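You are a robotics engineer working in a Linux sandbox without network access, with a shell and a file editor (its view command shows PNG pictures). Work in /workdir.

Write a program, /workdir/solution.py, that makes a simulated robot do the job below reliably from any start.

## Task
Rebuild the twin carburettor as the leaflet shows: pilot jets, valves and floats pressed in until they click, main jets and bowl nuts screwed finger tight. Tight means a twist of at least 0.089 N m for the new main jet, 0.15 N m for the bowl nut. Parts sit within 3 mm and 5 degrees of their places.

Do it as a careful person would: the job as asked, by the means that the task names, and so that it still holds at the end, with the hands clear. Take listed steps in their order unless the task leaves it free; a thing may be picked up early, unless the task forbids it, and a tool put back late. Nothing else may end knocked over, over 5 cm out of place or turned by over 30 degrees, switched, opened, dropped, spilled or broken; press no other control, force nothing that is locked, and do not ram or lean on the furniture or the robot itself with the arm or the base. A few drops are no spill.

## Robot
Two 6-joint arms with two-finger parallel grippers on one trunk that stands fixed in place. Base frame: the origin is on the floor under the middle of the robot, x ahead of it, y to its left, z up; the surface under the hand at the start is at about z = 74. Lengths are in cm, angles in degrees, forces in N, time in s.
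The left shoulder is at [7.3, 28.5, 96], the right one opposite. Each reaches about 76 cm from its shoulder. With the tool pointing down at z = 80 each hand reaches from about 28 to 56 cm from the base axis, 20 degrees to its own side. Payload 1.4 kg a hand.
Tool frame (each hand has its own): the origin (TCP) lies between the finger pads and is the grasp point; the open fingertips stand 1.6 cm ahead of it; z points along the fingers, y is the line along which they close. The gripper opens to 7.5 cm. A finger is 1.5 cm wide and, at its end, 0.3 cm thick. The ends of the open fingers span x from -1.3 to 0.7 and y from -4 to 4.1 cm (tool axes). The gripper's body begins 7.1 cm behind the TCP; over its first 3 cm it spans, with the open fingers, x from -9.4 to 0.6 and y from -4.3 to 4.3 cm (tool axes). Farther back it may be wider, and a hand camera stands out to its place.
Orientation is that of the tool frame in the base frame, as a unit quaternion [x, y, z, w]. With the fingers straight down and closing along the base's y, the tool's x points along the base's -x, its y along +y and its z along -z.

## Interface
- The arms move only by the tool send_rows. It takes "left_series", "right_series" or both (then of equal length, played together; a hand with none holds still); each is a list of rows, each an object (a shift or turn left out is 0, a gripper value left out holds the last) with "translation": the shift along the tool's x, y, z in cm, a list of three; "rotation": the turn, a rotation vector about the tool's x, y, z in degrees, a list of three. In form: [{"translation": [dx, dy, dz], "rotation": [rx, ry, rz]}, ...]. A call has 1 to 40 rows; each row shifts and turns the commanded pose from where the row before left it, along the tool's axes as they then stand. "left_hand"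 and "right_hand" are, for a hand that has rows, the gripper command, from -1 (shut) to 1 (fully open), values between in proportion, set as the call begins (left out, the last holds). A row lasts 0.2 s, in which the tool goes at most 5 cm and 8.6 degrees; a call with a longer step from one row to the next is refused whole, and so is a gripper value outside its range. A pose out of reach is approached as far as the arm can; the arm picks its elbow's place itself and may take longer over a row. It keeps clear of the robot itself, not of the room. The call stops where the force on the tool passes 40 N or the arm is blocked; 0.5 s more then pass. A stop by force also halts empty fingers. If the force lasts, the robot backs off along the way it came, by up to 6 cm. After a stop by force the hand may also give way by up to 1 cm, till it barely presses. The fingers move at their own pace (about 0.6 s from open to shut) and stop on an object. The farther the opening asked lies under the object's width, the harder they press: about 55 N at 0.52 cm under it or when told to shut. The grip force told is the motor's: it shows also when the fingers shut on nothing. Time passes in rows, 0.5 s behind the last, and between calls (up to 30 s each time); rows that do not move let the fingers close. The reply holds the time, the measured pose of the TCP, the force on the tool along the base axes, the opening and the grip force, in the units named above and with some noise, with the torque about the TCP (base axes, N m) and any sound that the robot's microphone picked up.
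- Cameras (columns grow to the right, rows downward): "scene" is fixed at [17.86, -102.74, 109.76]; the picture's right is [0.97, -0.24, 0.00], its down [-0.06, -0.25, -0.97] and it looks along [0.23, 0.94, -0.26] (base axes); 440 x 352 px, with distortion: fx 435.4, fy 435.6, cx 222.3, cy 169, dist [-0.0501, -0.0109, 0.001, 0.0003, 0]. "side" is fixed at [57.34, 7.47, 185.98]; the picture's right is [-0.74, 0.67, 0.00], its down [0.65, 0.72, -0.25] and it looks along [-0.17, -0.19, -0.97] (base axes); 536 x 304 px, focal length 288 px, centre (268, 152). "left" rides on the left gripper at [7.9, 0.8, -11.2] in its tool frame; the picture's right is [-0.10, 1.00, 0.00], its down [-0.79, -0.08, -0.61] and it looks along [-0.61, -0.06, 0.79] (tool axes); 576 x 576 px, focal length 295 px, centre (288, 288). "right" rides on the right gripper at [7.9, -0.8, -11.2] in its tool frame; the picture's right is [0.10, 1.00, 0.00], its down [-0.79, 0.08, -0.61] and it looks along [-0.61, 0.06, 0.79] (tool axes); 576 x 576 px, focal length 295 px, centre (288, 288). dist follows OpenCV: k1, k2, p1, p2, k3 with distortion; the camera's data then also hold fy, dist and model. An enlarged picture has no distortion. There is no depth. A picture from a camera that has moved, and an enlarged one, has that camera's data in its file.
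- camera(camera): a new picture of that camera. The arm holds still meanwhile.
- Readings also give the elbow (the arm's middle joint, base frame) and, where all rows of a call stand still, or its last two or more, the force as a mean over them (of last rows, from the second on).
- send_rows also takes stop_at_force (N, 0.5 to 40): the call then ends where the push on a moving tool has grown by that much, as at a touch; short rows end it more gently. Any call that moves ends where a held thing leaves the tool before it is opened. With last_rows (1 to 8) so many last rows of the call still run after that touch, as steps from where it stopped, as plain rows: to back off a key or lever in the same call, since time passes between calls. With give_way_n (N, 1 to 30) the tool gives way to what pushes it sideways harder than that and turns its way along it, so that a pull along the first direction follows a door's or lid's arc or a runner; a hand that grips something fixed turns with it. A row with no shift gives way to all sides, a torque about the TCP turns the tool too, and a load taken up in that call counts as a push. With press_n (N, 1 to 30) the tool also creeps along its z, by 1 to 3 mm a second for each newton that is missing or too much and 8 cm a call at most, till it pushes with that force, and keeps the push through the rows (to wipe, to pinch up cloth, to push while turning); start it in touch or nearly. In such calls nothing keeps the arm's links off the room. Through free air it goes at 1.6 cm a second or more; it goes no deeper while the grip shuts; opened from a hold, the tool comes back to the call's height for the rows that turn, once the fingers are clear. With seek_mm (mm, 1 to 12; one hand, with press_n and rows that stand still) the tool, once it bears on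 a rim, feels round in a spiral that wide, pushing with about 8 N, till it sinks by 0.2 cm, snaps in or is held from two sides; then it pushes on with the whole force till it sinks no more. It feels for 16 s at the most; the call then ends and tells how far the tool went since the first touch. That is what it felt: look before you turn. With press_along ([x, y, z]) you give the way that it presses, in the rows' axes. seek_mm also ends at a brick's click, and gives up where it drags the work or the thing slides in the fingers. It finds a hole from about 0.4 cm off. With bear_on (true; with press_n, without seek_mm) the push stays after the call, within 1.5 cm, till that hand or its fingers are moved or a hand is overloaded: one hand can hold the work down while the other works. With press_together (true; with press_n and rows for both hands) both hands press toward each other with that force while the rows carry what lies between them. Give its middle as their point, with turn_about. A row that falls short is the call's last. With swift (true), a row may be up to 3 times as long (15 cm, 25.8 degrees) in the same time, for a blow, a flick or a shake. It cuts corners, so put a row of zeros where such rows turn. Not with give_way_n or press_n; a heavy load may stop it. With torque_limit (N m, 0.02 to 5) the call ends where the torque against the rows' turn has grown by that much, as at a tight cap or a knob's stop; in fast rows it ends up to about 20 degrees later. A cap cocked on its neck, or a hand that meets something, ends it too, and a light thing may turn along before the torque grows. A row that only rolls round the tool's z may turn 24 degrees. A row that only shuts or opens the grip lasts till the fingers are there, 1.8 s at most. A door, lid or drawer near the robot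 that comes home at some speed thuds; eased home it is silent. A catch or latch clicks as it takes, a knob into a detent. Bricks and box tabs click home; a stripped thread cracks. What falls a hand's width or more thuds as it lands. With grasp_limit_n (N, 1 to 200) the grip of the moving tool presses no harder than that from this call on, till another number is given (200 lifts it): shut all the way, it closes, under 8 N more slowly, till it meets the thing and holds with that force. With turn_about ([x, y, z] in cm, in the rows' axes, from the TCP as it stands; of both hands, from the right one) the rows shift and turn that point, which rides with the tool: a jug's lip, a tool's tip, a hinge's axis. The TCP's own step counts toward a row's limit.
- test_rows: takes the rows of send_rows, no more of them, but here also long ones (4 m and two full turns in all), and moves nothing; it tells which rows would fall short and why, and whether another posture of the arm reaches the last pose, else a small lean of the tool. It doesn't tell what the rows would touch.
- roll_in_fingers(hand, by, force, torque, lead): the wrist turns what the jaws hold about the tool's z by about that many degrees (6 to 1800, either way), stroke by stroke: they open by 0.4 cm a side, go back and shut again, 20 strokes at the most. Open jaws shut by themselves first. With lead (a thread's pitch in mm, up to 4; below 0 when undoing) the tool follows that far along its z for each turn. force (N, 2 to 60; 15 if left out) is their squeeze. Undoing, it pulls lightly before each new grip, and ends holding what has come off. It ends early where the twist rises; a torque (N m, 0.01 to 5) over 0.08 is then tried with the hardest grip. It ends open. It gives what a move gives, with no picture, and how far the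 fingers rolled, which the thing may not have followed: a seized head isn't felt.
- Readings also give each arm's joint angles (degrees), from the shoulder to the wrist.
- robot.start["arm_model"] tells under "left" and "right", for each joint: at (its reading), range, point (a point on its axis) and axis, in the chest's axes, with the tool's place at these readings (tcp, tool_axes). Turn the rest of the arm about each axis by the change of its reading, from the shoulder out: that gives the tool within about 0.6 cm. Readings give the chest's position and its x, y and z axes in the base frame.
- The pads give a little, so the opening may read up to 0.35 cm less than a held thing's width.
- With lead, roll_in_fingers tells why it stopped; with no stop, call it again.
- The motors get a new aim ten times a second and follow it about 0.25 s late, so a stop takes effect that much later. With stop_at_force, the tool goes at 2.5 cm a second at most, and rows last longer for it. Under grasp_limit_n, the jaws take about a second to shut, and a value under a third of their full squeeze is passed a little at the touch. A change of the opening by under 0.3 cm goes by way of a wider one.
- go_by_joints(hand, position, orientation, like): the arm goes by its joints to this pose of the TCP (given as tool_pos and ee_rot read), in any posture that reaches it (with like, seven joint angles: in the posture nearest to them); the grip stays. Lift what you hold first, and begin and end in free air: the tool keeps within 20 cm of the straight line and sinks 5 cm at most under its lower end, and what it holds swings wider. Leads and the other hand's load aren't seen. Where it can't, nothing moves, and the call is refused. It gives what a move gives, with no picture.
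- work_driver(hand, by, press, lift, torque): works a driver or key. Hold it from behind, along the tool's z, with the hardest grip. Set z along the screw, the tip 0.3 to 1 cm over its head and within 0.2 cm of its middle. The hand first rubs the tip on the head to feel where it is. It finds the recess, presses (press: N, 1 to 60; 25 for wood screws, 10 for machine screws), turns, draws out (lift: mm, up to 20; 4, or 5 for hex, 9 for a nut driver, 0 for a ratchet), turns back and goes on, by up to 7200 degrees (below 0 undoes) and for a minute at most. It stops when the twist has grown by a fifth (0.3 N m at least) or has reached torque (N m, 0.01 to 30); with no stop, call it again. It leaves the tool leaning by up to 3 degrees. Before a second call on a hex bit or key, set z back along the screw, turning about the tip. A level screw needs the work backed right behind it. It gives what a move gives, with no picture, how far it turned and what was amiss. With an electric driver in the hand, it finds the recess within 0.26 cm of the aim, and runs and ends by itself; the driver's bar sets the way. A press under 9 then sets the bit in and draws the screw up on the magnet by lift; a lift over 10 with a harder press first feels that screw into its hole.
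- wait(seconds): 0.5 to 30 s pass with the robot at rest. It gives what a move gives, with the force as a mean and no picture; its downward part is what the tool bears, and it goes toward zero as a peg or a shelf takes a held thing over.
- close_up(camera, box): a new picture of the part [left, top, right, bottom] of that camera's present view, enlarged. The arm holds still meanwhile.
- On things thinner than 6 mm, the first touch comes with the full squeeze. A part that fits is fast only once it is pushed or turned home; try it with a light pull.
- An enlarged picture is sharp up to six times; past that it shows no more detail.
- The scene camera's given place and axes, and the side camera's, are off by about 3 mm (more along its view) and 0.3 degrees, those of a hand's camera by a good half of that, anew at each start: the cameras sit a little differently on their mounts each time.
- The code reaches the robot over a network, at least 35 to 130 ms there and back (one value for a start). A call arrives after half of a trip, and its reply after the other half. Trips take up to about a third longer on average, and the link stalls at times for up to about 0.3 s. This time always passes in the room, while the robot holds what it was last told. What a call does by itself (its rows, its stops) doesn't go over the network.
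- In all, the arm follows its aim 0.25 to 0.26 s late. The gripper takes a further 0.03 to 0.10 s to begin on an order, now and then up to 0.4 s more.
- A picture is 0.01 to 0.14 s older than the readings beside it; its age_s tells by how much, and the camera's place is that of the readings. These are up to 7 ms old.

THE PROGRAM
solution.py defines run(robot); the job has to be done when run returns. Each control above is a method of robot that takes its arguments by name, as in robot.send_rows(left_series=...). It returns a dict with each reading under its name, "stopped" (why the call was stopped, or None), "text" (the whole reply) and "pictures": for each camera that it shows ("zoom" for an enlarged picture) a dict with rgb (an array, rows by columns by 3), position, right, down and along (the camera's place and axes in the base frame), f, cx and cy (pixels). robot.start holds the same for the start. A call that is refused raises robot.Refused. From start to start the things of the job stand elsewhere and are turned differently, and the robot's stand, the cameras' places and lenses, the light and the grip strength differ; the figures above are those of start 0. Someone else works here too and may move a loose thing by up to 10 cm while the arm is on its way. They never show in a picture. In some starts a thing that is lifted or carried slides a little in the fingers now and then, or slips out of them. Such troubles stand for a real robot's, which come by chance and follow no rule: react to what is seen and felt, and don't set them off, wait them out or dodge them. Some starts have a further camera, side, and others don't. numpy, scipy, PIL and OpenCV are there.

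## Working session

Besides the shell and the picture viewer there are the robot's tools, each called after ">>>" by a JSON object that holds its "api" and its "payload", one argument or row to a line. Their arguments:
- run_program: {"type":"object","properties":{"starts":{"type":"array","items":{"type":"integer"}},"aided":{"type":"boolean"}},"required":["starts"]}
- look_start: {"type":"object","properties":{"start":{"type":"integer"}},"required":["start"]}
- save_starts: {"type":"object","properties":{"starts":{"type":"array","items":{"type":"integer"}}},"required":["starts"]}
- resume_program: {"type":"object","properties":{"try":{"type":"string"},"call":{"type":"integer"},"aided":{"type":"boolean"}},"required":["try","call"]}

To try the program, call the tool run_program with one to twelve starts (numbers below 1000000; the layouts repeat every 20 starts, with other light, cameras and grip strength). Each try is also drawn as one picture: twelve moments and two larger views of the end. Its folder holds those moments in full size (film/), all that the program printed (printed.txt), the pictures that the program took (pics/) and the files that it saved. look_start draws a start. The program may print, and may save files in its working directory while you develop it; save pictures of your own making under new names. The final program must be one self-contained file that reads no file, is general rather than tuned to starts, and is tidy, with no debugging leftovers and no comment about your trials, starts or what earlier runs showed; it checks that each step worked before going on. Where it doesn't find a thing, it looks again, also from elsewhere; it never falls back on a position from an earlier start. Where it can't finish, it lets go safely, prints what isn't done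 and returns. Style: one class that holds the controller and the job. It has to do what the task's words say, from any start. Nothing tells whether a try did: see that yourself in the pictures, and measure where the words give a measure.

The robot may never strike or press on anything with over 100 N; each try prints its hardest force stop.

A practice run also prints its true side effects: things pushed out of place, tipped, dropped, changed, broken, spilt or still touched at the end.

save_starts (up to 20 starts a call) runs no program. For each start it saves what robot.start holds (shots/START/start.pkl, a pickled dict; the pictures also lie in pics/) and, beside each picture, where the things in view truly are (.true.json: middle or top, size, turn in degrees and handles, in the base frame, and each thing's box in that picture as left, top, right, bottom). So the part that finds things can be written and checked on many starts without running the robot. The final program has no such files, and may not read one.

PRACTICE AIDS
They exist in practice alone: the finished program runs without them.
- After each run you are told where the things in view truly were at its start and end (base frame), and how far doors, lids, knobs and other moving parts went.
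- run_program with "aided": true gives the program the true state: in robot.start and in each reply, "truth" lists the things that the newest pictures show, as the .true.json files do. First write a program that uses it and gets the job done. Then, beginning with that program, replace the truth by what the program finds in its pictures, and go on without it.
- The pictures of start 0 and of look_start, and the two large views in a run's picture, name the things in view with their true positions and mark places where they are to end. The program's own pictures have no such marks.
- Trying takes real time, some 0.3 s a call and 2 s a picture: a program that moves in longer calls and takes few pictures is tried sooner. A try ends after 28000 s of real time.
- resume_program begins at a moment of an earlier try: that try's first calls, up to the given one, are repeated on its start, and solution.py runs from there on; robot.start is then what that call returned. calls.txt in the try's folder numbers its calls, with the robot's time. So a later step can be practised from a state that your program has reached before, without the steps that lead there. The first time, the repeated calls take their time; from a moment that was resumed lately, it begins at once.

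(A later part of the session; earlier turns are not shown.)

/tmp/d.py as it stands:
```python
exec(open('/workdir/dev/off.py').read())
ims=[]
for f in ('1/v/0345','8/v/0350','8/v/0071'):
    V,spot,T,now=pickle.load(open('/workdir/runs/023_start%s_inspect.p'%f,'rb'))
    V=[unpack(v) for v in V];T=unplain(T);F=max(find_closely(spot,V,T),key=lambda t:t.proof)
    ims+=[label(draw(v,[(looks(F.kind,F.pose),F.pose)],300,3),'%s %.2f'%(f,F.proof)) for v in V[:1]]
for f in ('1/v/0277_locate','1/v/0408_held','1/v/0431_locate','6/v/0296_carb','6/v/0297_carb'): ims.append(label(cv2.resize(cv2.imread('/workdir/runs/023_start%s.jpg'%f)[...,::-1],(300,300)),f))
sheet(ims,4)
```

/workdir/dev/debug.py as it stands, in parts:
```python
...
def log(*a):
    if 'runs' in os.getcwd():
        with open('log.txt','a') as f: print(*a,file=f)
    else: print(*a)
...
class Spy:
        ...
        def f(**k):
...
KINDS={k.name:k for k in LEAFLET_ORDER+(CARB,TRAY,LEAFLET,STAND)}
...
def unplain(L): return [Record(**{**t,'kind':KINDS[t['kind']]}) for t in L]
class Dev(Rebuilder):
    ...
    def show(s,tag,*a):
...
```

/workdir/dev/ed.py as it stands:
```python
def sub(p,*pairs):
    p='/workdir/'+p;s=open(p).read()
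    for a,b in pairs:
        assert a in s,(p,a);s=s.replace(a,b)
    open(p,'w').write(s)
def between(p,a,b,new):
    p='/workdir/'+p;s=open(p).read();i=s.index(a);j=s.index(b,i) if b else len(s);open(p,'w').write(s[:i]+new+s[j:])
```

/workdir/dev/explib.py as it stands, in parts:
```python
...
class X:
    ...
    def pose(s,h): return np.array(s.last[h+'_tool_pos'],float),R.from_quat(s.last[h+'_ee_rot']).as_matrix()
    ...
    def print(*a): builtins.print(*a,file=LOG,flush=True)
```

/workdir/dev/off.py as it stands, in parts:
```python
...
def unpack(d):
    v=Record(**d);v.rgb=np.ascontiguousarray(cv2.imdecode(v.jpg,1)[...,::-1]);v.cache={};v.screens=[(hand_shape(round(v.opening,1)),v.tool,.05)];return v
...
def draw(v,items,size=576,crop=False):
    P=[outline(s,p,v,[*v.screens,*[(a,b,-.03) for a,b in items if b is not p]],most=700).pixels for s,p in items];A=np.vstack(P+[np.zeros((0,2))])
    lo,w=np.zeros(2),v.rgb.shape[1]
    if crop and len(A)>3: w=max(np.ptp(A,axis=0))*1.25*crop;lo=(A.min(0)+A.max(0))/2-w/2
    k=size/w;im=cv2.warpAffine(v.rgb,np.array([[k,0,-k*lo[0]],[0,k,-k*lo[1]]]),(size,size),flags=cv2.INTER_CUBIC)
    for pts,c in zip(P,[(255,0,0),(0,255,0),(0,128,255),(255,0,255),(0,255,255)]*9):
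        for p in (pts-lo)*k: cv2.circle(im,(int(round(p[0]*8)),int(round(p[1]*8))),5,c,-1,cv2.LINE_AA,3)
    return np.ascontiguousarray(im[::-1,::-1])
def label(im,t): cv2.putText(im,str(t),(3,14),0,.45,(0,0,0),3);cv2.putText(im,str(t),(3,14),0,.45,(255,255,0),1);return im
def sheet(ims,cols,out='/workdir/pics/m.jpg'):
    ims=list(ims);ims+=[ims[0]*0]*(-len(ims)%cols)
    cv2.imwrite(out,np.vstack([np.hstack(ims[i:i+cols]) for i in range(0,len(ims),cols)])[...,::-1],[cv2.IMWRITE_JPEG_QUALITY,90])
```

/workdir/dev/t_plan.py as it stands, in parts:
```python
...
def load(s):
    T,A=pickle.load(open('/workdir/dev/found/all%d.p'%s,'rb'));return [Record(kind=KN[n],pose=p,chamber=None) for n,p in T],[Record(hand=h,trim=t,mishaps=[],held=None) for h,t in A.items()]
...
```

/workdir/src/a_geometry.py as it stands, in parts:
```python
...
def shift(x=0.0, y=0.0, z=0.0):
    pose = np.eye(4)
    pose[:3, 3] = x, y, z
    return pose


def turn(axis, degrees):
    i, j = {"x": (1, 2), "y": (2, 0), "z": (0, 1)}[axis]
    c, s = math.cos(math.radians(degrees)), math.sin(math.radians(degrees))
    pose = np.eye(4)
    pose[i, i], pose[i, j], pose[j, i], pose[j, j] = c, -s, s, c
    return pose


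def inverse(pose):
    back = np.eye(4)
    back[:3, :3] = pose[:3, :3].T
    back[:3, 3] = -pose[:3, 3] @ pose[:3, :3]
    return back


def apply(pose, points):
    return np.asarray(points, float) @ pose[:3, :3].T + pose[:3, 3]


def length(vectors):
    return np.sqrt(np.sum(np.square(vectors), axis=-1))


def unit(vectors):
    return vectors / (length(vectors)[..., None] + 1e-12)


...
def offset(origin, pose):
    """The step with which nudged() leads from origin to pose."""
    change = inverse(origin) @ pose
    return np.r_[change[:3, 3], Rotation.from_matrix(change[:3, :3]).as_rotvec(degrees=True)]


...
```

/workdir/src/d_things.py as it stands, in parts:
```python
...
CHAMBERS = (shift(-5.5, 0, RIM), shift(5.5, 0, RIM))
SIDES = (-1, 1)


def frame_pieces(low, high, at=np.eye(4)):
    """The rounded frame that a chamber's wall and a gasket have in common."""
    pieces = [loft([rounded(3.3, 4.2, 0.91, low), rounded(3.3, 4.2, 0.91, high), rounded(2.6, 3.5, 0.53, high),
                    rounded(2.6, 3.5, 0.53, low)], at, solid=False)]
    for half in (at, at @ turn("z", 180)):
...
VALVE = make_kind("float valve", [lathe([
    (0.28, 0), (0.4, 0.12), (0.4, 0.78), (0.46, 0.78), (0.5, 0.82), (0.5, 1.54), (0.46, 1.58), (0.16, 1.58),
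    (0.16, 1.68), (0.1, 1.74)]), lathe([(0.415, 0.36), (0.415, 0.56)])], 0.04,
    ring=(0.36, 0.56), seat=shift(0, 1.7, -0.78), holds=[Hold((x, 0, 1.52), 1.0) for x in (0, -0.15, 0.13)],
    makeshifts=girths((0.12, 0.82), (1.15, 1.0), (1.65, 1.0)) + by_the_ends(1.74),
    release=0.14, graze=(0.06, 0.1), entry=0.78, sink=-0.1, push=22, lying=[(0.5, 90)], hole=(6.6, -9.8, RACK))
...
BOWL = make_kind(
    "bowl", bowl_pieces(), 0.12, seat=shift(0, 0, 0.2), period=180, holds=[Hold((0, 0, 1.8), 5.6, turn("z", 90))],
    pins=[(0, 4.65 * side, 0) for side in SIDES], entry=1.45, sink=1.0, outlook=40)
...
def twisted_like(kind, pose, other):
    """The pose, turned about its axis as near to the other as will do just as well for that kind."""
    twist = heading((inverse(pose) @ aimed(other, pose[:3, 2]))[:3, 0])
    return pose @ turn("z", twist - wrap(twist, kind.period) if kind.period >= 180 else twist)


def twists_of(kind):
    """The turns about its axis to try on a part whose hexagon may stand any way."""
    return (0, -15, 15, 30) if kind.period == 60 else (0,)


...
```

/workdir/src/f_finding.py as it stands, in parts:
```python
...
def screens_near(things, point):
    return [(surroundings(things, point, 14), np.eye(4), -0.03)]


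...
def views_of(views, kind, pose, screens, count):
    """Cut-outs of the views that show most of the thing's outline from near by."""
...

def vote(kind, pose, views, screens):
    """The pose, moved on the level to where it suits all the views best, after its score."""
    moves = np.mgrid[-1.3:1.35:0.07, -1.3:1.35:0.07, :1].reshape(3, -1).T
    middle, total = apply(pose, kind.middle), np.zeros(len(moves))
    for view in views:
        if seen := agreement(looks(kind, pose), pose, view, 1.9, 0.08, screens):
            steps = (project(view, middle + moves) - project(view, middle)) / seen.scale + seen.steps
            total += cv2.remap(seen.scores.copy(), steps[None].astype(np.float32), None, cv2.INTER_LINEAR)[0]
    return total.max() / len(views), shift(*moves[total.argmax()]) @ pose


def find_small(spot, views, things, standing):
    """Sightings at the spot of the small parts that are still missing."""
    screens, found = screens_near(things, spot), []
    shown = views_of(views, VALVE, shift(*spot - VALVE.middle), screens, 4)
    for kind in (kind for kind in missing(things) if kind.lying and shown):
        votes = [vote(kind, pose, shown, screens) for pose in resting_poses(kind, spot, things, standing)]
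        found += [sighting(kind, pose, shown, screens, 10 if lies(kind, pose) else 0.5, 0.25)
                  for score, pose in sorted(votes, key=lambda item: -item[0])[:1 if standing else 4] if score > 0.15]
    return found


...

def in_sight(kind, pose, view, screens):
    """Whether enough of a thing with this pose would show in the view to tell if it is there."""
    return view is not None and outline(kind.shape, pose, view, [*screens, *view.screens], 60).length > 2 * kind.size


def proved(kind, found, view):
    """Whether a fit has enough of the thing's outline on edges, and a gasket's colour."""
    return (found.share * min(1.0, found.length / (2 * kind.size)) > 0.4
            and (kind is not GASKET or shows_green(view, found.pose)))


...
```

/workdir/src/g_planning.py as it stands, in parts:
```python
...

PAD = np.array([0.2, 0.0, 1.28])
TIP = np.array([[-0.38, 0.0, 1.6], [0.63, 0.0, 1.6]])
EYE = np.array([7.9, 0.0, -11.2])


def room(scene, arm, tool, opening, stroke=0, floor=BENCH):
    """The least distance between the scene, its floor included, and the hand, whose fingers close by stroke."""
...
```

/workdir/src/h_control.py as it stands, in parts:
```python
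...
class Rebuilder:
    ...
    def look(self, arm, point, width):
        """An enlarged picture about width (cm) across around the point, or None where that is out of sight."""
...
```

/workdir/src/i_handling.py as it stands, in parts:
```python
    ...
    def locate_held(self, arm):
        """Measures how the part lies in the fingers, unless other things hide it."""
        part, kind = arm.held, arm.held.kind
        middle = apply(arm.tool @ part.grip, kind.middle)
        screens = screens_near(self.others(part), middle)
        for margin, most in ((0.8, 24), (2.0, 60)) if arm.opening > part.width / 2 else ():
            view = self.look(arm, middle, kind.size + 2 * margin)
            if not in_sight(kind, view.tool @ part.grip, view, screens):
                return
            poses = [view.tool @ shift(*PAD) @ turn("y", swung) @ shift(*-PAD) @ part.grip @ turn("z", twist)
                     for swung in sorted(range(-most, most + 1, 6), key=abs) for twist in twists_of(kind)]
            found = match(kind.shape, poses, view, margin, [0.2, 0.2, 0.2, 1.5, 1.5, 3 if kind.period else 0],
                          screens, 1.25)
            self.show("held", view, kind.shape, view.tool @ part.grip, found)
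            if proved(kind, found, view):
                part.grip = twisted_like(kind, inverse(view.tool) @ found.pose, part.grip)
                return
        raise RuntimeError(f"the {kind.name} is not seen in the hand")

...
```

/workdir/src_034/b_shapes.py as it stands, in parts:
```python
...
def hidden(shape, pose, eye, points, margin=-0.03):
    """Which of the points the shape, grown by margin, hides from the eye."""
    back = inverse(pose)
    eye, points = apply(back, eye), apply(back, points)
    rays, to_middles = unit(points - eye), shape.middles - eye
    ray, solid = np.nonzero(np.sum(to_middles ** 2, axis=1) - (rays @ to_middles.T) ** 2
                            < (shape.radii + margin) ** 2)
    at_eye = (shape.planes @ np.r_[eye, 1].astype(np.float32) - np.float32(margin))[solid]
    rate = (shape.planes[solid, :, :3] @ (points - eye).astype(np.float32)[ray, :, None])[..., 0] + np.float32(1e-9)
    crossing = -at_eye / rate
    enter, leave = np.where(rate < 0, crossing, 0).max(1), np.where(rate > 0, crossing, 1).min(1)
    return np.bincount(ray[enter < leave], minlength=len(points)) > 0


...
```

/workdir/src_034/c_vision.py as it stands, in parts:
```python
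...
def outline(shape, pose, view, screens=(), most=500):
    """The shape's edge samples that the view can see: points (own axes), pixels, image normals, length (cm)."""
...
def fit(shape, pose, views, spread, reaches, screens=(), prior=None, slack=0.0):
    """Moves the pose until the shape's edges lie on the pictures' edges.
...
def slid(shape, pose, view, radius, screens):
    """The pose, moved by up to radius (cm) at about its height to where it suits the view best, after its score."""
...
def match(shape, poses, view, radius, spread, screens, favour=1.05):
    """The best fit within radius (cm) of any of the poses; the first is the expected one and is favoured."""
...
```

View /workdir/pics/m.jpg

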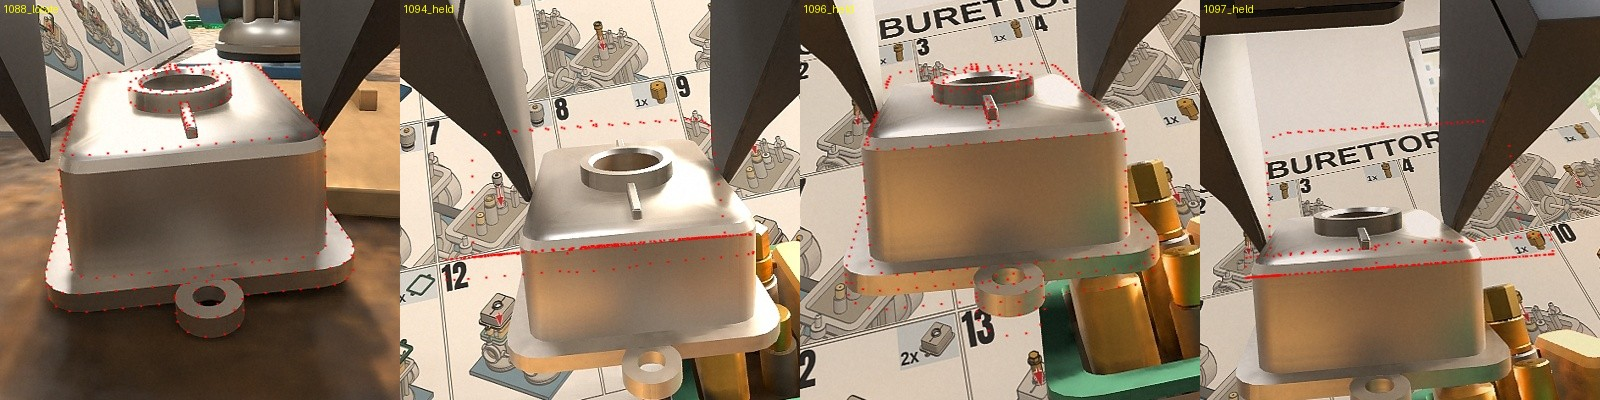

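```bash
cd /workdir; cat > /tmp/a.py <<'E'
exec(open('/workdir/dev/off.py').read())
pv,before,after,things,step=pickle.load(open('/workdir/runs/037_start63/v/1094_held.p','rb'));v=unpack(pv);things=unplain(things)
things=[t for t in things if not(t.kind is BOWL)];kind=BOWL;screens=screens_near(things,apply(before,kind.middle));grip=inverse(v.tool)@before
ims=[draw(v,[(kind.shape,before)],480)]
for sw in range(-24,25,6):
    p=v.tool @ shift(*PAD) @ turn("y", sw) @ shift(*-PAD) @ grip
    s,q=slid(kind.shape,p,v,.8,screens)
    fs=[fit(kind.shape,q,[v],[.2,.2,.2,1.5,1.5,3],np.geomspace(r,.5,5)*.12,screens) for r in (2.5,5)]
    print(sw,round(s,2),(inverse(v.tool)@(q-p))[:3,3],[(round(f.share,2),round(f.length),offset(before,f.pose).round(1)) for f in fs])
    if sw in(0,6): ims.append(draw(v,[(kind.shape,q),(kind.shape,fs[0].pose)][1:],480))
sheet(ims,3)
E
rm -f pics/m.jpg; python /tmp/a.py; ls runs/*/v/*_held.p | wc -l;  ls runs/*/v/*_locate.p | wc -l; du -sh runs; df -h . | tail -1
```

```text
-24 2.86 [-0.11 -0.01  0.02] [(np.float64(0.23), 103, array([ -0. ,  -0.8,   0.2, -24.6,   0.3,  -0.7])), (np.float64(0.24), 100, array([ -0. ,  -0.5,   0.2, -22.2,   0.1,  -0.6]))]
-18 3.28 [ 0.71 -0.01 -0.35] [(np.float64(0.19), 100, array([  0. ,   0.1,  -0.2, -18.6,   0.1,  -0.3])), (np.float64(0.19), 100, array([ -0. ,   0.2,   0.1, -17.6,   0.8,  -0.6]))]
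-12 3.85 [ 1.24  0.13 -0.76] [(np.float64(0.19), 98, array([  0.1,   1. ,  -0.1, -10.7,  -0.6,   0.2])), (np.float64(0.19), 99, array([  0.1,   1. ,  -0.2, -10.6,  -0.5,   0.2]))]
-6 2.19 [ 1.24  0.24 -0.75] [(np.float64(0.29), 97, array([ 0.4,  1.1, -0.5, -3.2, -1.1,  0.8])), (np.float64(0.27), 97, array([ 0.4,  1.1, -0.5, -3.1, -1. ,  0.8]))]
0 1.63 [ 1.23  0.23 -0.73] [(np.float64(0.21), 91, array([ 0.4,  1.1, -0.4,  0.9, -1.1,  1.2])), (np.float64(0.33), 98, array([ 0.3,  1.3, -0.7,  1. ,  0.9, -1.5]))]
6 1.22 [ 1.13  0.67 -0.68] [(np.float64(0.15), 83, array([ 0.6,  1.3, -0.3,  7.1, -0.3, -0.2])), (np.float64(0.21), 86, array([ 0.7,  1.8, -0.3,  6. , -0.3, -0.3]))]
12 1.57 [-0.95 -0.82  0.55] [(np.float64(0.13), 77, array([-0.8, -0.8,  0.3, 12.6, -0.5, -0.1])), (np.float64(0.22), 75, array([-0.7, -0.7,  0.5, 10.7,  0.4, -0.6]))]
18 2.19 [-0.96 -0.36  0.55] [(np.float64(0.17), 61, array([-0.3, -0.3,  0.3, 18.2,  0.6,  3. ])), (np.float64(0.14), 60, array([-0.3, -0.5,  0.3, 18.1,  2. ,  2.4]))]
24 3.71 [ 0.51  0.71 -0.25] [(np.float64(0.45), 66, array([ 0.8,  1.4,  0. , 25.7, -1.2,  1.2])), (np.float64(0.47), 72, array([ 0.9,  1.3, -0.1, 25.9, -0.7, -0.1]))]
813
3533
8.5G	runs
/dev/vda        252G   10G   72G  13% /
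```

View /workdir/pics/m.jpg

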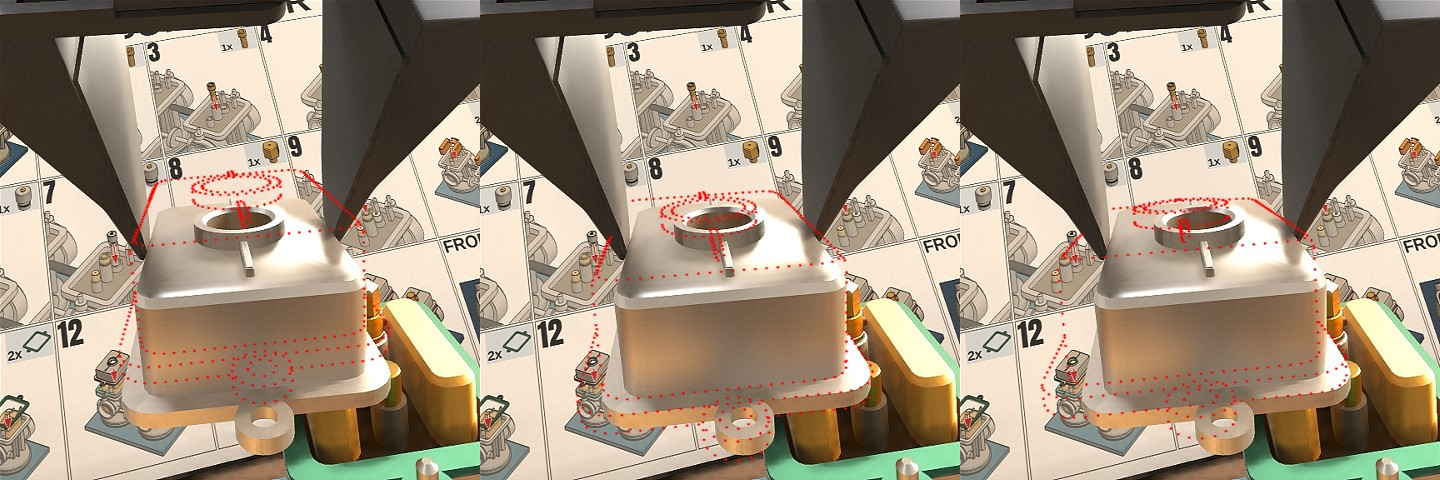

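```bash
cd /workdir; cat > /tmp/a.py <<'E'
import re,glob,numpy as np
n=0
for f in sorted(glob.glob('/workdir/runs/0[23][3467]_start*/log.txt')):
    step=''
    for l in open(f):
        if '=====' in l: step=l.split('=====')[1].strip()
        m=re.match(r'(\d+) t\d+ held \[(.*?)\] \[(.*?)\] share (\S+) len (\S+)',l)
        if m:
            n+=1;a=np.array(m[2].split(),float);b=np.array(m[3].split(),float)
            if (np.linalg.norm(a)>.45 or np.hypot(*b[:2])>6 or float(m[4])<.45) and not('start63' in f and int(m[1])>1094): print(f[14:-8].replace('_start',':'),m[1],step,a,b,m[4],m[5])
print(n)
E
python /tmp/a.py | sed 's/  */ /g;s/\b0\././g'
```

```text
023:19 401 float valve 1 1 [-.03 -.05 -.05] [-4.8 -5.1 -.2] .42 16.0
023:5 734 bowl 0 0 [-.65 -.11 -.16] [ 1.8 -.7 -. ] .32 100.4
023:6 73 emulsion tube 0 0 [ .03 -.02 .7 ] [ 1.6 5.1 -.1] .86 11.4
023:6 281 emulsion tube 0 2 [-.09 -.05 .04] [.3 7.7 . ] .64 16.2
023:6 293 emulsion tube 0 2 [-.13 -.07 -.01] [-.2 17.3 . ] .54 15.6
026:15 270 float valve 1 0 [. . .] [. . .] .00 .0
026:15 271 float valve 1 0 [. . .] [. . .] .00 .0
026:6 213 float valve 0 0 [1.34 .18 .19] [-2. 19.4 .2] .34 14.1
026:6 214 float valve 0 0 [1.61 .18 .2 ] [-.5 -.7 -. ] .26 14.2
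026:6 833 bowl 0 0 [-.16 .01 -.53] [ 1.1 -.5 -.1] .52 87.1
027:24 234 pilot jet 1 1 [-.46 -.04 -.07] [ -2. -19.3 -.3] .75 4.4
027:32 773 gasket 0 0 [-.03 -.02 .52] [-2.9 -. -.3] .73 67.6
027:37 429 float valve 1 2 [ . . -.] [-.1 .1 . ] .35 14.4
027:37 430 float valve 1 2 [1.79 .45 .07] [-1.3 .7 . ] .21 17.7
034:40 587 float valve 0 2 [-.09 .03 .08] [ 1.3 -1.2 -. ] .42 17.0
034:54 923 bowl 0 0 [ .14 -. -.48] [-4.1 .7 -.3] .50 102.2
034:54 1701 bowl nut 1 4 [ .02 -.03 -.02] [.7 .6 .2] .44 34.6
034:56 915 bowl nut 0 1 [-.06 -. .07] [.3 1.1 1.9] .39 35.2
034:56 916 bowl nut 0 1 [-.02 . . ] [ .1 -.4 3. ] .37 34.1
034:56 919 bowl nut 0 1 [-.06 -. .07] [.3 1. 3.5] .39 34.9
034:56 920 bowl nut 0 1 [-. .01 -.01] [ .2 -.5 3.3] .38 34.1
034:56 1000 bowl nut 0 2 [-. -.01 .03] [-.1 . 4.6] .44 34.0
034:56 1103 bowl nut 0 4 [-.02 -.03 .02] [ .5 .2 -5.2] .44 32.9
034:57 919 gasket 0 1 [ .25 -.05 1.12] [-24.9 -.2 .9] .34 65.2
034:57 920 gasket 0 1 [ .44 -.7 1.29] [-28.7 -.2 .2] .55 44.6
034:57 923 gasket 0 1 [-1.84 -.34 -.11] [-.7 .1 1.3] .43 71.6
034:57 926 gasket 0 1 [-1.6 .31 -.32] [-3. -.6 .4] .25 71.8
034:57 927 gasket 0 1 [-2.11 1.74 -.05] [-1.2 -.3 -.6] .33 70.8
034:57 930 gasket 0 1 [ .78 -.94 -1. ] [17.8 .5 1.1] .32 74.0
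034:57 931 gasket 0 1 [ 1.21 -1.93 -1.47] [26.1 -.3 -2.2] .39 72.6
037:63 1094 bowl 0 0 [-.54 .99 -.12] [25.9 -.8 .2] .48 72.0
037:69 576 float valve 0 0 [ .11 -.41 -.04] [-.6 -.1 . ] .27 16.0
037:69 577 float valve 0 0 [ .11 -.42 -.03] [-.3 . . ] .31 16.5
037:72 666 float valve 1 0 [.05 .06 .16] [ .2 7.8 -. ] .67 13.1
037:77 1772 float 0 0 [ . -.01 -.12] [ 6.8 -.3 .6] .64 72.0
649
```

```bash
cd /workdir; cp -r src src_037; cat > /tmp/e.py <<'E'
exec(open('/workdir/dev/ed.py').read())
sub('src/b_shapes.py',("ray[enter < leave]","ray[(0 < enter) & (enter < leave)]"))
sub('src/f_finding.py',
('''def vote(kind, pose, views, screens):
    """The pose, moved on the level to where it suits all the views best, after its score."""
    moves = np.mgrid[-1.3:1.35:0.07, -1.3:1.35:0.07, :1].reshape(3, -1).T
''','''def vote(kind, pose, moves, views, screens):
    """The pose, shifted by that one of the moves with which it suits all the views best, after its score."""
'''),
("pose, view, 1.9, 0.08, screens)","pose, view, length(moves).max() + 0.06, 0.08, screens)"),
('''    shown = views_of(views, VALVE, shift(*spot - VALVE.middle), screens, 4)
''','''    shown = views_of(views, VALVE, shift(*spot - VALVE.middle), screens, 4)
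    moves = np.mgrid[-1.3:1.35:0.07, -1.3:1.35:0.07, :1].reshape(3, -1).T
'''),
("vote(kind, pose, shown, screens)","vote(kind, pose, moves, shown, screens)"),
('''def in_sight(''','''def spread_out(kind, pose, view, screens):
    """The root of the length of a thing's outline, in which edges that fall together in the picture count once."""
    pixels = outline(kind.shape, pose, view, [*screens, *view.screens]).pixels
    cell = 0.04 * kind.size * view.f / apply(inverse(view.pose) @ pose, kind.middle)[2]
    return math.sqrt(len(np.unique(np.round(pixels / cell) @ [1, 1j])))


def find_held(part, view, radius, screens):
    """The fit of a held part that may have slid between the pads by up to radius (cm), and swung about them."""
    kind, aside = part.kind, view.tool[:3, 1]
    across = unit(np.cross(aside, apply(view.tool @ part.grip, kind.middle) - view.pose[:3, 3]))
    moves = np.mgrid[-radius:radius:0.05, -0.2:0.21:0.05].reshape(2, -1).T @ [across, aside]
    swings, depths = (sorted(step * np.arange(-count, count + 1), key=abs)
                      for step, count in ((6, int(4 * radius + 1.5)), (0.6, int(min(radius, kind.size / 3) / 0.65))))
    votes = [vote(kind, shift(*depth * np.cross(across, aside)) @ view.tool @ shift(*PAD) @ turn("y", swung)
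                  @ shift(*-PAD) @ part.grip @ turn("z", twist), moves, [view], screens)
             for swung, depth, twist in itertools.product(swings, depths, twists_of(kind))]
    likely = sorted(sorted(votes, key=lambda item: -item[0])[:12],
                    key=lambda item: -item[0] * spread_out(kind, item[1], view, screens))
    fits = [fit(kind.shape, start, [view], [0.2, 0.2, 0.2, 1.5, 1.5, 3 if kind.period else 0],
                np.geomspace(reach, 0.5, 5) * kind.shape.spacing, screens)
            for _, start in [votes[0], *likely[:3]] for reach in (2.5, 5)]
    return fits[np.argmax([found.share * spread_out(kind, found.pose, view, screens) * (1.2 if i < 2 else 1)
                           for i, found in enumerate(fits)])]


def in_sight('''))
sub('src/g_planning.py',('''PAD = np.array([0.2, 0.0, 1.28])
TIP = np.array([[-0.38, 0.0, 1.6], [0.63, 0.0, 1.6]])
EYE = np.array([7.9, 0.0, -11.2])


''',''))
sub('src/d_things.py',('''SIDES = (-1, 1)
''','''SIDES = (-1, 1)

# In tool axes: the middle of the pads, the corners of the fingertips and the camera.
PAD = np.array([0.2, 0.0, 1.28])
TIP = np.array([[-0.38, 0.0, 1.6], [0.63, 0.0, 1.6]])
EYE = np.array([7.9, 0.0, -11.2])
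'''))
between('src/i_handling.py','        for margin, most in ((0.8, 24)','        raise RuntimeError(f"the {kind.name} is not seen in the hand")','''        for radius, least in ((0.64, 0.5), (2.0, 0.4)) if arm.opening > part.width / 2 else ():
            view = self.look(arm, middle, kind.size + 2 * radius + 0.3)
            if not in_sight(kind, view.tool @ part.grip, view, screens):
                return
            found = find_held(part, view, radius, screens)
            self.show("held", view, kind.shape, view.tool @ part.grip, found)
            if found.share > least and proved(kind, found, view):
                part.grip = twisted_like(kind, inverse(view.tool) @ found.pose, part.grip)
                return
''')
E
python /tmp/e.py; cat dev/ed.py; sed -n '/def locate_held/,/handling/p' src/i_handling.py
cat > dev/t_held.py <<'E'
exec(open('/workdir/dev/off.py').read())
ims=[]
for a in sys.argv[1:]:
    r,s,n=a.split(':');d=pickle.load(open('/workdir/runs/%s_start%s/v/%04d_held.p'%(r,s,int(n)),'rb'))
    pv,before,after,things,step=d;v=unpack(pv);things=unplain(things);kind=KINDS[step[0]]
    things=[t for t in things if not(t.kind is kind and t.chamber is None)];screens=screens_near(things,apply(before,kind.middle));part=Record(kind=kind,grip=inverse(v.tool)@before)
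    for rad in (.64,2):
        t=time.time();f=find_held(part,v,rad,screens);c=shift(*kind.middle)
        print(a,rad,kind.name,(f.pose@c-before@c)[:3,3],offset(before,f.pose)[3:].round(1),'share %.2f len %.0f t %.1f'%(f.share,f.length,time.time()-t))
    ims.append(label(draw(v,[(kind.shape,f.pose)],400,1.3),a))
sheet(ims,4)
E
rm -f pics/m.jpg; python dev/t_held.py 037:63:1094 037:63:1097 037:69:576 034:57:920 034:54:923 037:72:666 034:56:915 026:6:833
```

```text
def sub(p,*pairs):
    p='/workdir/'+p;s=open(p).read()
    for a,b in pairs:
        assert a in s,(p,a);s=s.replace(a,b)
    open(p,'w').write(s)
def between(p,a,b,new):
    p='/workdir/'+p;s=open(p).read();i=s.index(a);j=s.index(b,i) if b else len(s);open(p,'w').write(s[:i]+new+s[j:])
    def locate_held(self, arm):
        """Measures how the part lies in the fingers, unless other things hide it."""
        part, kind = arm.held, arm.held.kind
        middle = apply(arm.tool @ part.grip, kind.middle)
        screens = screens_near(self.others(part), middle)
        for radius, least in ((0.64, 0.5), (2.0, 0.4)) if arm.opening > part.width / 2 else ():
            view = self.look(arm, middle, kind.size + 2 * radius + 0.3)
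            if not in_sight(kind, view.tool @ part.grip, view, screens):
                return
            found = find_held(part, view, radius, screens)
            self.show("held", view, kind.shape, view.tool @ part.grip, found)
            if found.share > least and proved(kind, found, view):
                part.grip = twisted_like(kind, inverse(view.tool) @ found.pose, part.grip)
                return
        raise RuntimeError(f"the {kind.name} is not seen in the hand")

    # ------------------------------------------------------------ handling
037:63:1094 0.64 bowl [-0.2   0.12 -1.02] [-0.6 -0.3 -0.2] share 0.60 len 102 t 0.2
037:63:1094 2 bowl [-0.61  0.16 -1.01] [-2.  -0.5  0. ] share 0.35 len 102 t 0.4
037:63:1097 0.64 bowl [ 0.12 -0.05  0.71] [-2.1  0.   0.8] share 0.41 len 41 t 0.2
037:63:1097 2 bowl [ 0.09 -0.19  1.15] [-2.8 -0.1 -0.5] share 0.53 len 66 t 0.4
037:69:576 0.64 float valve [ 0.05 -0.17 -0.27] [-0.3 -0.4  0. ] share 0.29 len 15 t 0.3
037:69:576 2 float valve [ 0.1  -1.   -0.85] [ 0.4  0.6 -0. ] share 0.33 len 17 t 0.4
034:57:920 0.64 gasket [-0.06  0.12 -0.08] [-0.8 -0.1 -0.5] share 0.20 len 64 t 0.2
034:57:920 2 gasket [-0.69  0.07  1.89] [-28.6  -0.2   0.7] share 0.57 len 42 t 0.4
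034:54:923 0.64 bowl [ 0.08  0.01 -0.58] [-0.5  0.2  0.3] share 0.57 len 102 t 0.2
034:54:923 2 bowl [ 0.08  0.01 -0.58] [-0.5  0.2  0.3] share 0.57 len 102 t 0.4
037:72:666 0.64 float valve [-0.03 -0.02  0.3 ] [ 0.4  3.2 -0. ] share 0.47 len 13 t 0.2
037:72:666 2 float valve [-0.03 -0.02  0.3 ] [0.4 3.2 0. ] share 0.46 len 13 t 0.3
034:56:915 0.64 bowl nut [-0.07 -0.    0.09] [ 0.4  0.9 15.5] share 0.61 len 34 t 0.2
034:56:915 2 bowl nut [-0.05  0.    0.02] [ 0.2 -0.4  0.7] share 0.35 len 34 t 0.5
026:6:833 0.64 bowl [-0.11  0.02 -0.55] [ 1.  -0.3 -0.1] share 0.52 len 87 t 0.2
026:6:833 2 bowl [-0.11  0.02 -0.55] [ 0.9 -0.3 -0.1] share 0.53 len 87 t 0.4
```

View /workdir/pics/m.jpg

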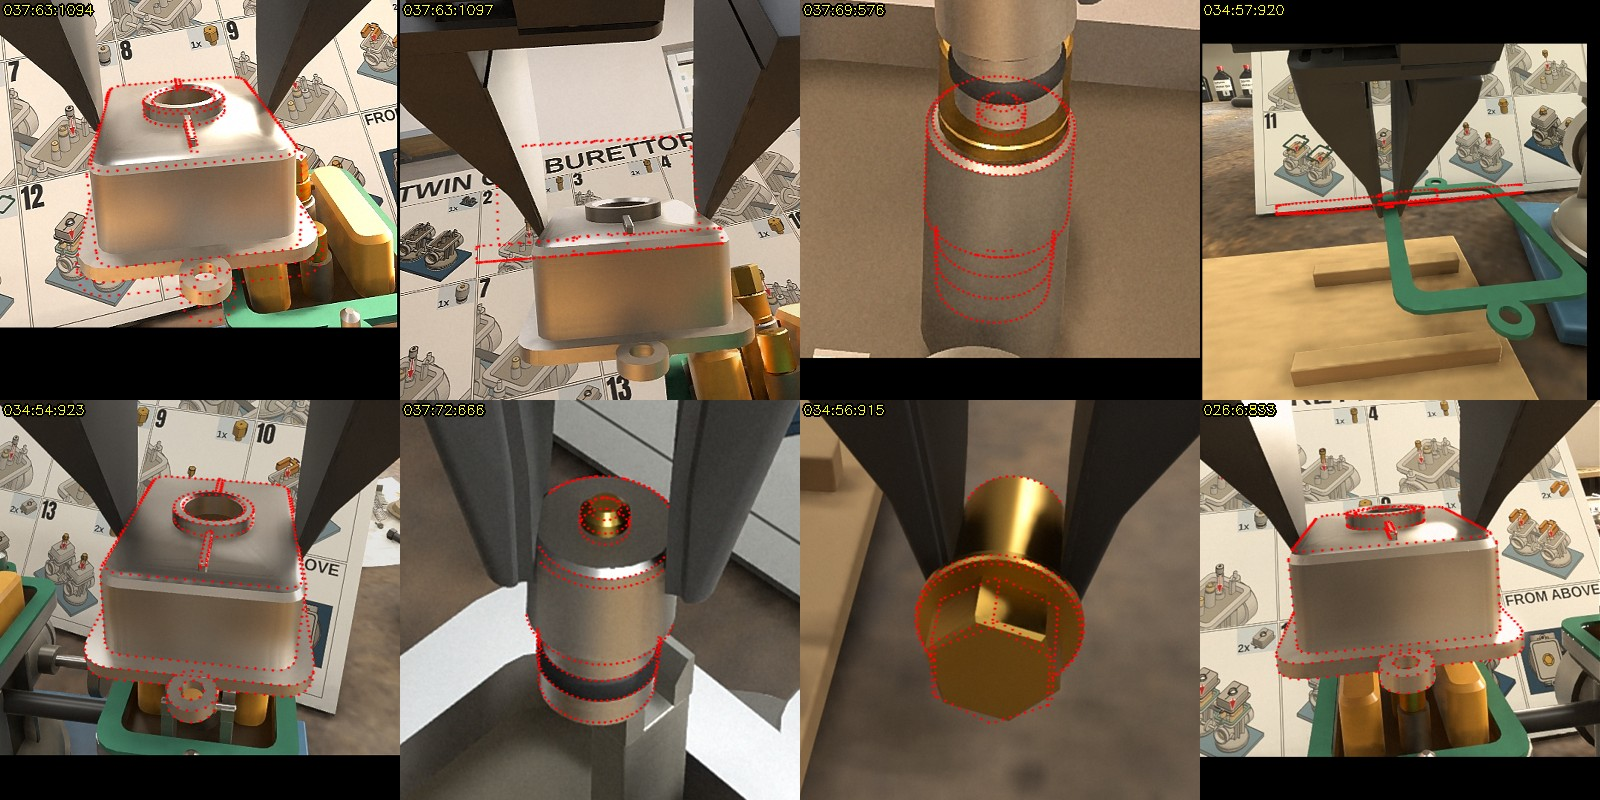

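```bash
cd /workdir; cat > /tmp/e.py <<'E'
exec(open('/workdir/dev/ed.py').read())
between('src/f_finding.py','def find_held','def in_sight','''def find_held(part, view, radius, screens):
    """The fit of a held part that may have slid between the pads by up to radius (cm), and swung about them."""
    def fit_from(pose, reach):
        found = fit(kind.shape, pose, [view], [0.2, 0.2, 0.2, 1.5, 1.5, 3 if kind.period else 0],
                    np.geomspace(reach, 0.5, 5) * kind.shape.spacing, screens)
        found.worth = found.share * spread_out(kind, found.pose, view, screens)
        return found

    kind, aside, expected = part.kind, view.tool[:3, 1], view.tool @ part.grip
    across = unit(np.cross(aside, apply(expected, kind.middle) - view.pose[:3, 3]))
    moves = np.mgrid[-radius:radius:0.05, -0.2:0.21:0.05].reshape(2, -1).T @ [across, aside]
    swings, depths = int(4 * radius + 1.5), int(min(radius, kind.size / 3) / 0.6)
    votes = [vote(kind, shift(*0.5 * depth * np.cross(across, aside)) @ view.tool @ shift(*PAD) @ turn("y", 6 * swing)
                  @ shift(*-PAD) @ part.grip @ turn("z", twist), moves, [view], screens)
             for swing in range(-swings, swings + 1) for depth in range(-depths, depths + 1) for twist in twists_of(kind)]
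    votes.sort(key=lambda item: -item[0] * spread_out(kind, item[1], view, screens))
    unmoved, moved = (max((fit_from(pose, reach) for pose in poses for reach in (2.5, 5)), key=lambda found: found.worth)
                      for poses in ([expected], [pose for _, pose in votes[:8]]))
    for reach in (4, 3, 2.5):
        moved = max(moved, fit_from(moved.pose, reach), key=lambda found: found.worth)
    return moved if moved.worth > 1.15 * unmoved.worth else unmoved


''')
sub('src/f_finding.py',('''"""The root of the length of a thing's outline, in which edges that fall together in the picture count once."""''','''"""How much of the picture a thing's outline runs through; edges that fall together there count once."""'''),
("    return math.sqrt(len(np.unique(np.round(pixels / cell) @ [1, 1j])))","    return len(np.unique(np.round(pixels / cell) @ [1, 1j])) ** 0.7"))
E
python /tmp/e.py; rm -f pics/m.jpg; python dev/t_held.py 037:63:1094 037:63:1096 037:69:577 034:57:919 034:54:923 037:72:666 034:56:915 026:6:214; dev/lg 037 69 560 580
```

```text
037:63:1094 0.64 bowl [-0.09  0.11 -0.64] [-12.3  -0.8   0.5] share 0.29 len 101 t 0.6
037:63:1094 2 bowl [-0.59  0.16 -1.01] [-2.2 -0.6  0.1] share 0.35 len 102 t 1.0
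037:63:1096 0.64 bowl [ 0.56 -0.85 -0.73] [-16.4  -0.1  -0.6] share 0.51 len 87 t 0.5
037:63:1096 2 bowl [ 0.36 -0.21  1.16] [-2.8 -0.1 -0.3] share 0.56 len 66 t 0.8
037:69:577 0.64 float valve [ 0.02 -0.04  0.04] [-3.2  0.3 -0. ] share 0.72 len 14 t 0.6
037:69:577 2 float valve [ 0.02 -0.04  0.04] [-3.2  0.3 -0. ] share 0.72 len 14 t 0.7
034:57:919 0.64 gasket [-0.41  0.78  1.61] [-26.6   2.4  11.5] share 0.56 len 71 t 0.5
034:57:919 2 gasket [-0.54 -0.01  1.81] [-28.7  -0.1   0.5] share 0.55 len 45 t 0.8
034:54:923 0.64 bowl [ 0.08  0.   -0.58] [-0.6  0.2  0.2] share 0.57 len 102 t 0.6
034:54:923 2 bowl [ 0.08  0.   -0.58] [-0.6  0.2  0.2] share 0.57 len 102 t 1.0
037:72:666 0.64 float valve [0.06 0.07 0.13] [ 0.2  7.9 -0. ] share 0.66 len 13 t 0.6
037:72:666 2 float valve [ 0.04  0.06 -0.13] [-0.3  0.6 -0. ] share 0.23 len 13 t 0.7
034:56:915 0.64 bowl nut [-0.07 -0.    0.09] [ 0.4  0.9 15.5] share 0.61 len 34 t 0.6
034:56:915 2 bowl nut [-0.07 -0.    0.09] [ 0.4  0.9 15.5] share 0.61 len 34 t 1.4
026:6:214 0.64 float valve [-0.38  0.09  0.97] [-0.8 13.1 -0. ] share 0.38 len 14 t 0.4
026:6:214 2 float valve [1.51 0.1  0.44] [ 1.7 -2.5 -0. ] share 0.32 len 14 t 0.5
560 t949 rose [.14 .32 3.96] 1.12
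561 t949 carb [-.06 .07 -.03] [-. -.1 .1] share .76 len 161.8
562 t949 locate [ .02 -.01 -. ] [-.1 .2 -. ] share .89 len 8.7
562 t949 SEATED? [ .02 -.01 -. -.09 .18 -. ]
562 t949 DONE pilot jet 1 cpu 148 [([45.3, 5.5, 85.3], 0), ([34.3, 5.0, 85.3], 0)]
562 t949 ===== float valve 0 0
562 t949 PLAN [ 37.5 -26.4 75.7] up 1.00 [r 22/1.06>23/.06 c8 @[46.2 1. 84.2]]
564 t983 locate [.06 .06 .11] [-.2 -.4 . ] share .76 len 16.8
565 t985 settled 1 [-.07 -.05 -.14]
566 t986 settled 1 [-. . -.06]
567 t986 locate [ .03 . -.02] [ . . -.] share .74 len 18.3
571 t989 settled 4 [ .01 -.03 -.03]
572 t990 settled 0 [-.01 -.03 -.03]
573 t992 shut .88 35.1 [-.02 -. 1.55]
574 t993 bring 6.82 .06 [ 35. 50. -33. 60. 19. -54.]
576 t1001 held [ .11 -.41 -.04] [-.6 -.1 . ] share .27 len 16.0
577 t1001 held [ .11 -.42 -.03] [-.3 . . ] share .31 len 16.5
577 t1001 SETBACK the float valve is not seen in the hand
```

View /workdir/pics/m.jpg

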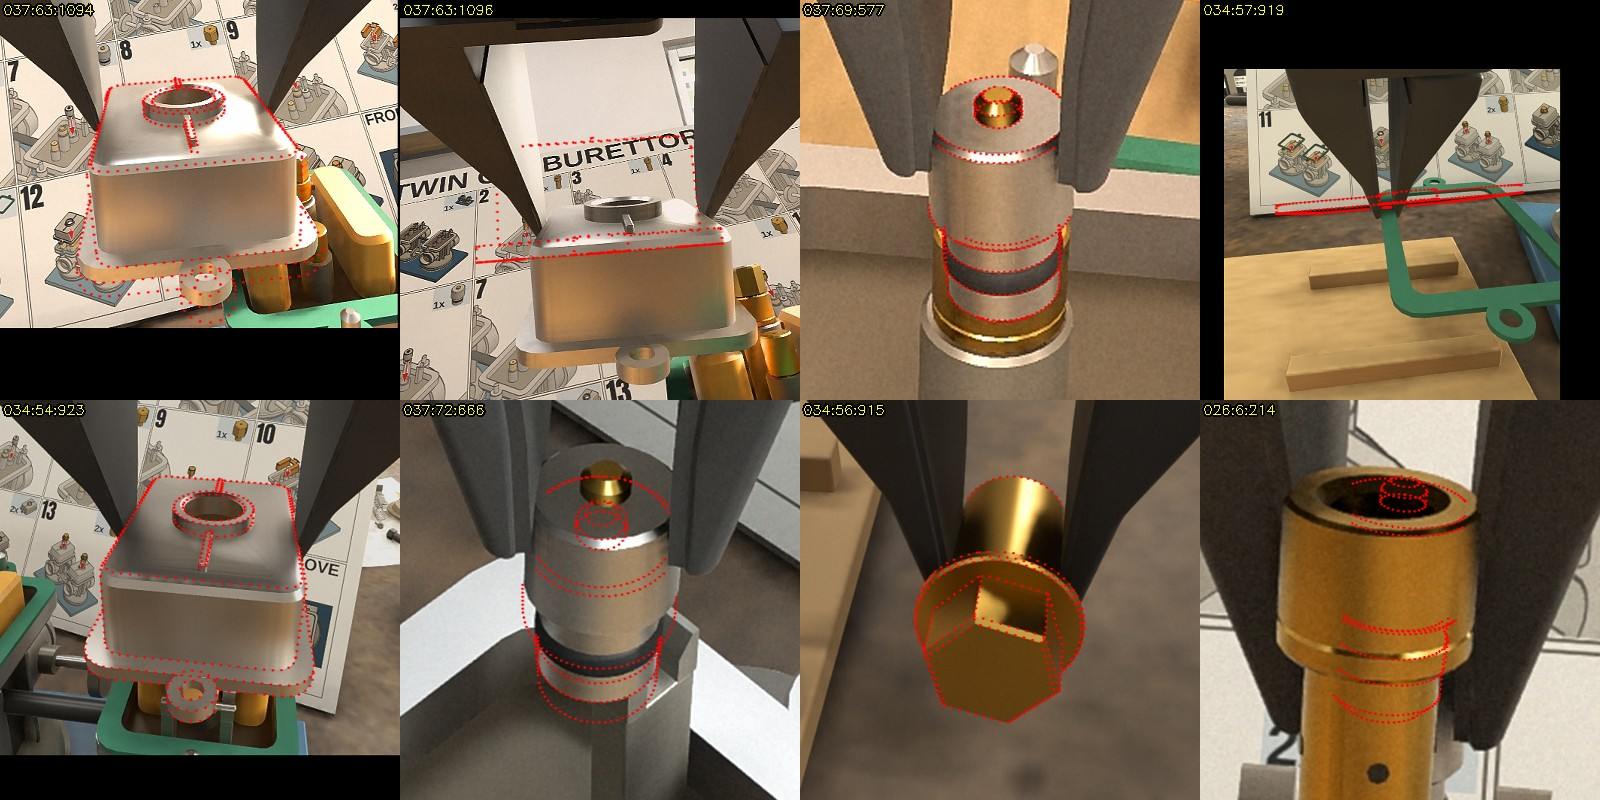

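```bash
cd /workdir; cat > /tmp/a.py <<'E'
exec(open('/workdir/dev/off.py').read())
for a in ('037:72:666','037:63:1094'):
    r,s,n=a.split(':');d=pickle.load(open('/workdir/runs/%s_start%s/v/%04d_held.p'%(r,s,int(n)),'rb'))
    pv,before,after,things,step=d;view=v=unpack(pv);things=unplain(things);kind=KINDS[step[0]]
    things=[t for t in things if not(t.kind is kind and t.chamber is None)];screens=screens_near(things,apply(before,kind.middle));part=Record(kind=kind,grip=inverse(v.tool)@before)
    radius=2
    kind, aside, expected = part.kind, view.tool[:3, 1], view.tool @ part.grip
    across = unit(np.cross(aside, apply(expected, kind.middle) - view.pose[:3, 3]))
    moves = np.mgrid[-radius:radius:0.05, -0.2:0.21:0.05].reshape(2, -1).T @ [across, aside]
    swings, depths = int(4 * radius + 1.5), int(min(radius, kind.size / 3) / 0.6)
    votes = [(*vote(kind, shift(*0.5 * depth * np.cross(across, aside)) @ view.tool @ shift(*PAD) @ turn("y", 6 * swing)
                  @ shift(*-PAD) @ part.grip, moves, [view], screens),swing,depth)
             for swing in range(-swings, swings + 1) for depth in range(-depths, depths + 1)]
    print(a,v.rgb.shape,v.f);print(np.array([x[0] for x in votes]).reshape(2*swings+1,-1).T);print(np.array([spread_out(kind,x[1],view,screens) for x in votes]).reshape(2*swings+1,-1).T[depths].round())
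    print(np.array([fit(kind.shape,x[1],[view],[.2,.2,.2,1.5,1.5,0],np.geomspace(3,.5,4)*kind.shape.spacing,screens).share for x in votes]).reshape(2*swings+1,-1).T)
E
python /tmp/a.py | sed 's/  */ /g;s/\b0\././g'
```

```text
037:72:666 (576, 576, 3) 1767.8
[[.64 .66 .38 .45 .36 .39 .33 .26 .27 .26 .28 .27 .24 .22 .24 .23 .22 .2 .22]
 [.64 .56 .43 .48 .4 .4 .36 .3 .3 .26 .27 .22 .24 .27 .25 .21 .22 .22 .23]
 [.69 .56 .48 .48 .41 .39 .36 .35 .29 .31 .31 .24 .24 .19 .2 .2 .21 .19 .23]]
[22. 21. 20. 21. 20. 24. 25. 26. 25. 26. 25. 21. 23. 24. 22. 28. 27. 26. 26.]
[[.17 .2 .12 .18 .22 .18 .2 .12 .11 .08 .15 .17 .17 .13 .13 .13 .15 .17 .16]
 [.16 .2 .19 .09 .25 .2 .2 .14 .29 .36 .68 .09 .1 .1 .12 .11 .15 .17 .12]
 [.17 .19 .24 .08 .25 .17 .17 .19 .31 .39 .66 .12 .1 .11 .09 .1 .17 .13 .12]]
037:63:1094 (576, 576, 3) 585.2
[[.25 .26 .29 .2 .19 .23 .24 .24 .22 .3 .3 .16 .2 .34 .37 .16 .22 .21 .21]
 [.28 .25 .25 .21 .22 .25 .36 .25 .22 .28 .28 .17 .19 .35 .31 .18 .2 .15 .18]
 [.31 .34 .31 .29 .3 .27 .3 .38 .33 .33 .29 .18 .23 .37 .3 .2 .21 .17 .18]
 [.33 .29 .34 .29 .29 .28 .32 .38 .52 .41 .4 .17 .25 .38 .31 .21 .28 .23 .21]
 [.2 .2 .26 .22 .26 .29 .36 .39 .36 .38 .29 .22 .29 .55 .3 .24 .28 .2 .21]
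 [.19 .22 .18 .21 .23 .24 .27 .3 .37 .37 .22 .24 .32 .56 .31 .27 .3 .21 .29]
 [.17 .18 .19 .19 .2 .21 .23 .3 .32 .22 .16 .21 .32 .41 .31 .3 .27 .18 .29]]
[28. 28. 29. 29. 29. 30. 30. 31. 30. 29. 27. 27. 19. 18. 21. 23. 21. 22. 22.]
[[.16 .16 .15 .18 .16 .21 .2 .19 .2 .23 .27 .23 .21 .32 .37 .23 .17 .16 .17]
 [.19 .19 .19 .17 .19 .21 .23 .18 .22 .26 .29 .23 .19 .35 .35 .24 .13 .17 .2 ]
 [.22 .21 .16 .15 .19 .19 .18 .23 .31 .21 .29 .24 .21 .38 .35 .24 .22 .27 .18]
 [.22 .18 .16 .17 .17 .24 .27 .3 .31 .34 .35 .21 .16 .35 .32 .24 .2 .29 .19]
 [.2 .17 .17 .18 .2 .17 .19 .22 .43 .28 .4 .21 .18 .4 .34 .28 .19 .29 .24]
 [.2 .19 .14 .13 .14 .15 .23 .27 .26 .23 .27 .2 .25 .3 .31 .27 .16 .27 .29]
 [.13 .14 .13 .15 .17 .16 .16 .22 .25 .19 .27 .21 .19 .47 .35 .25 .17 .25 .2 ]]
```

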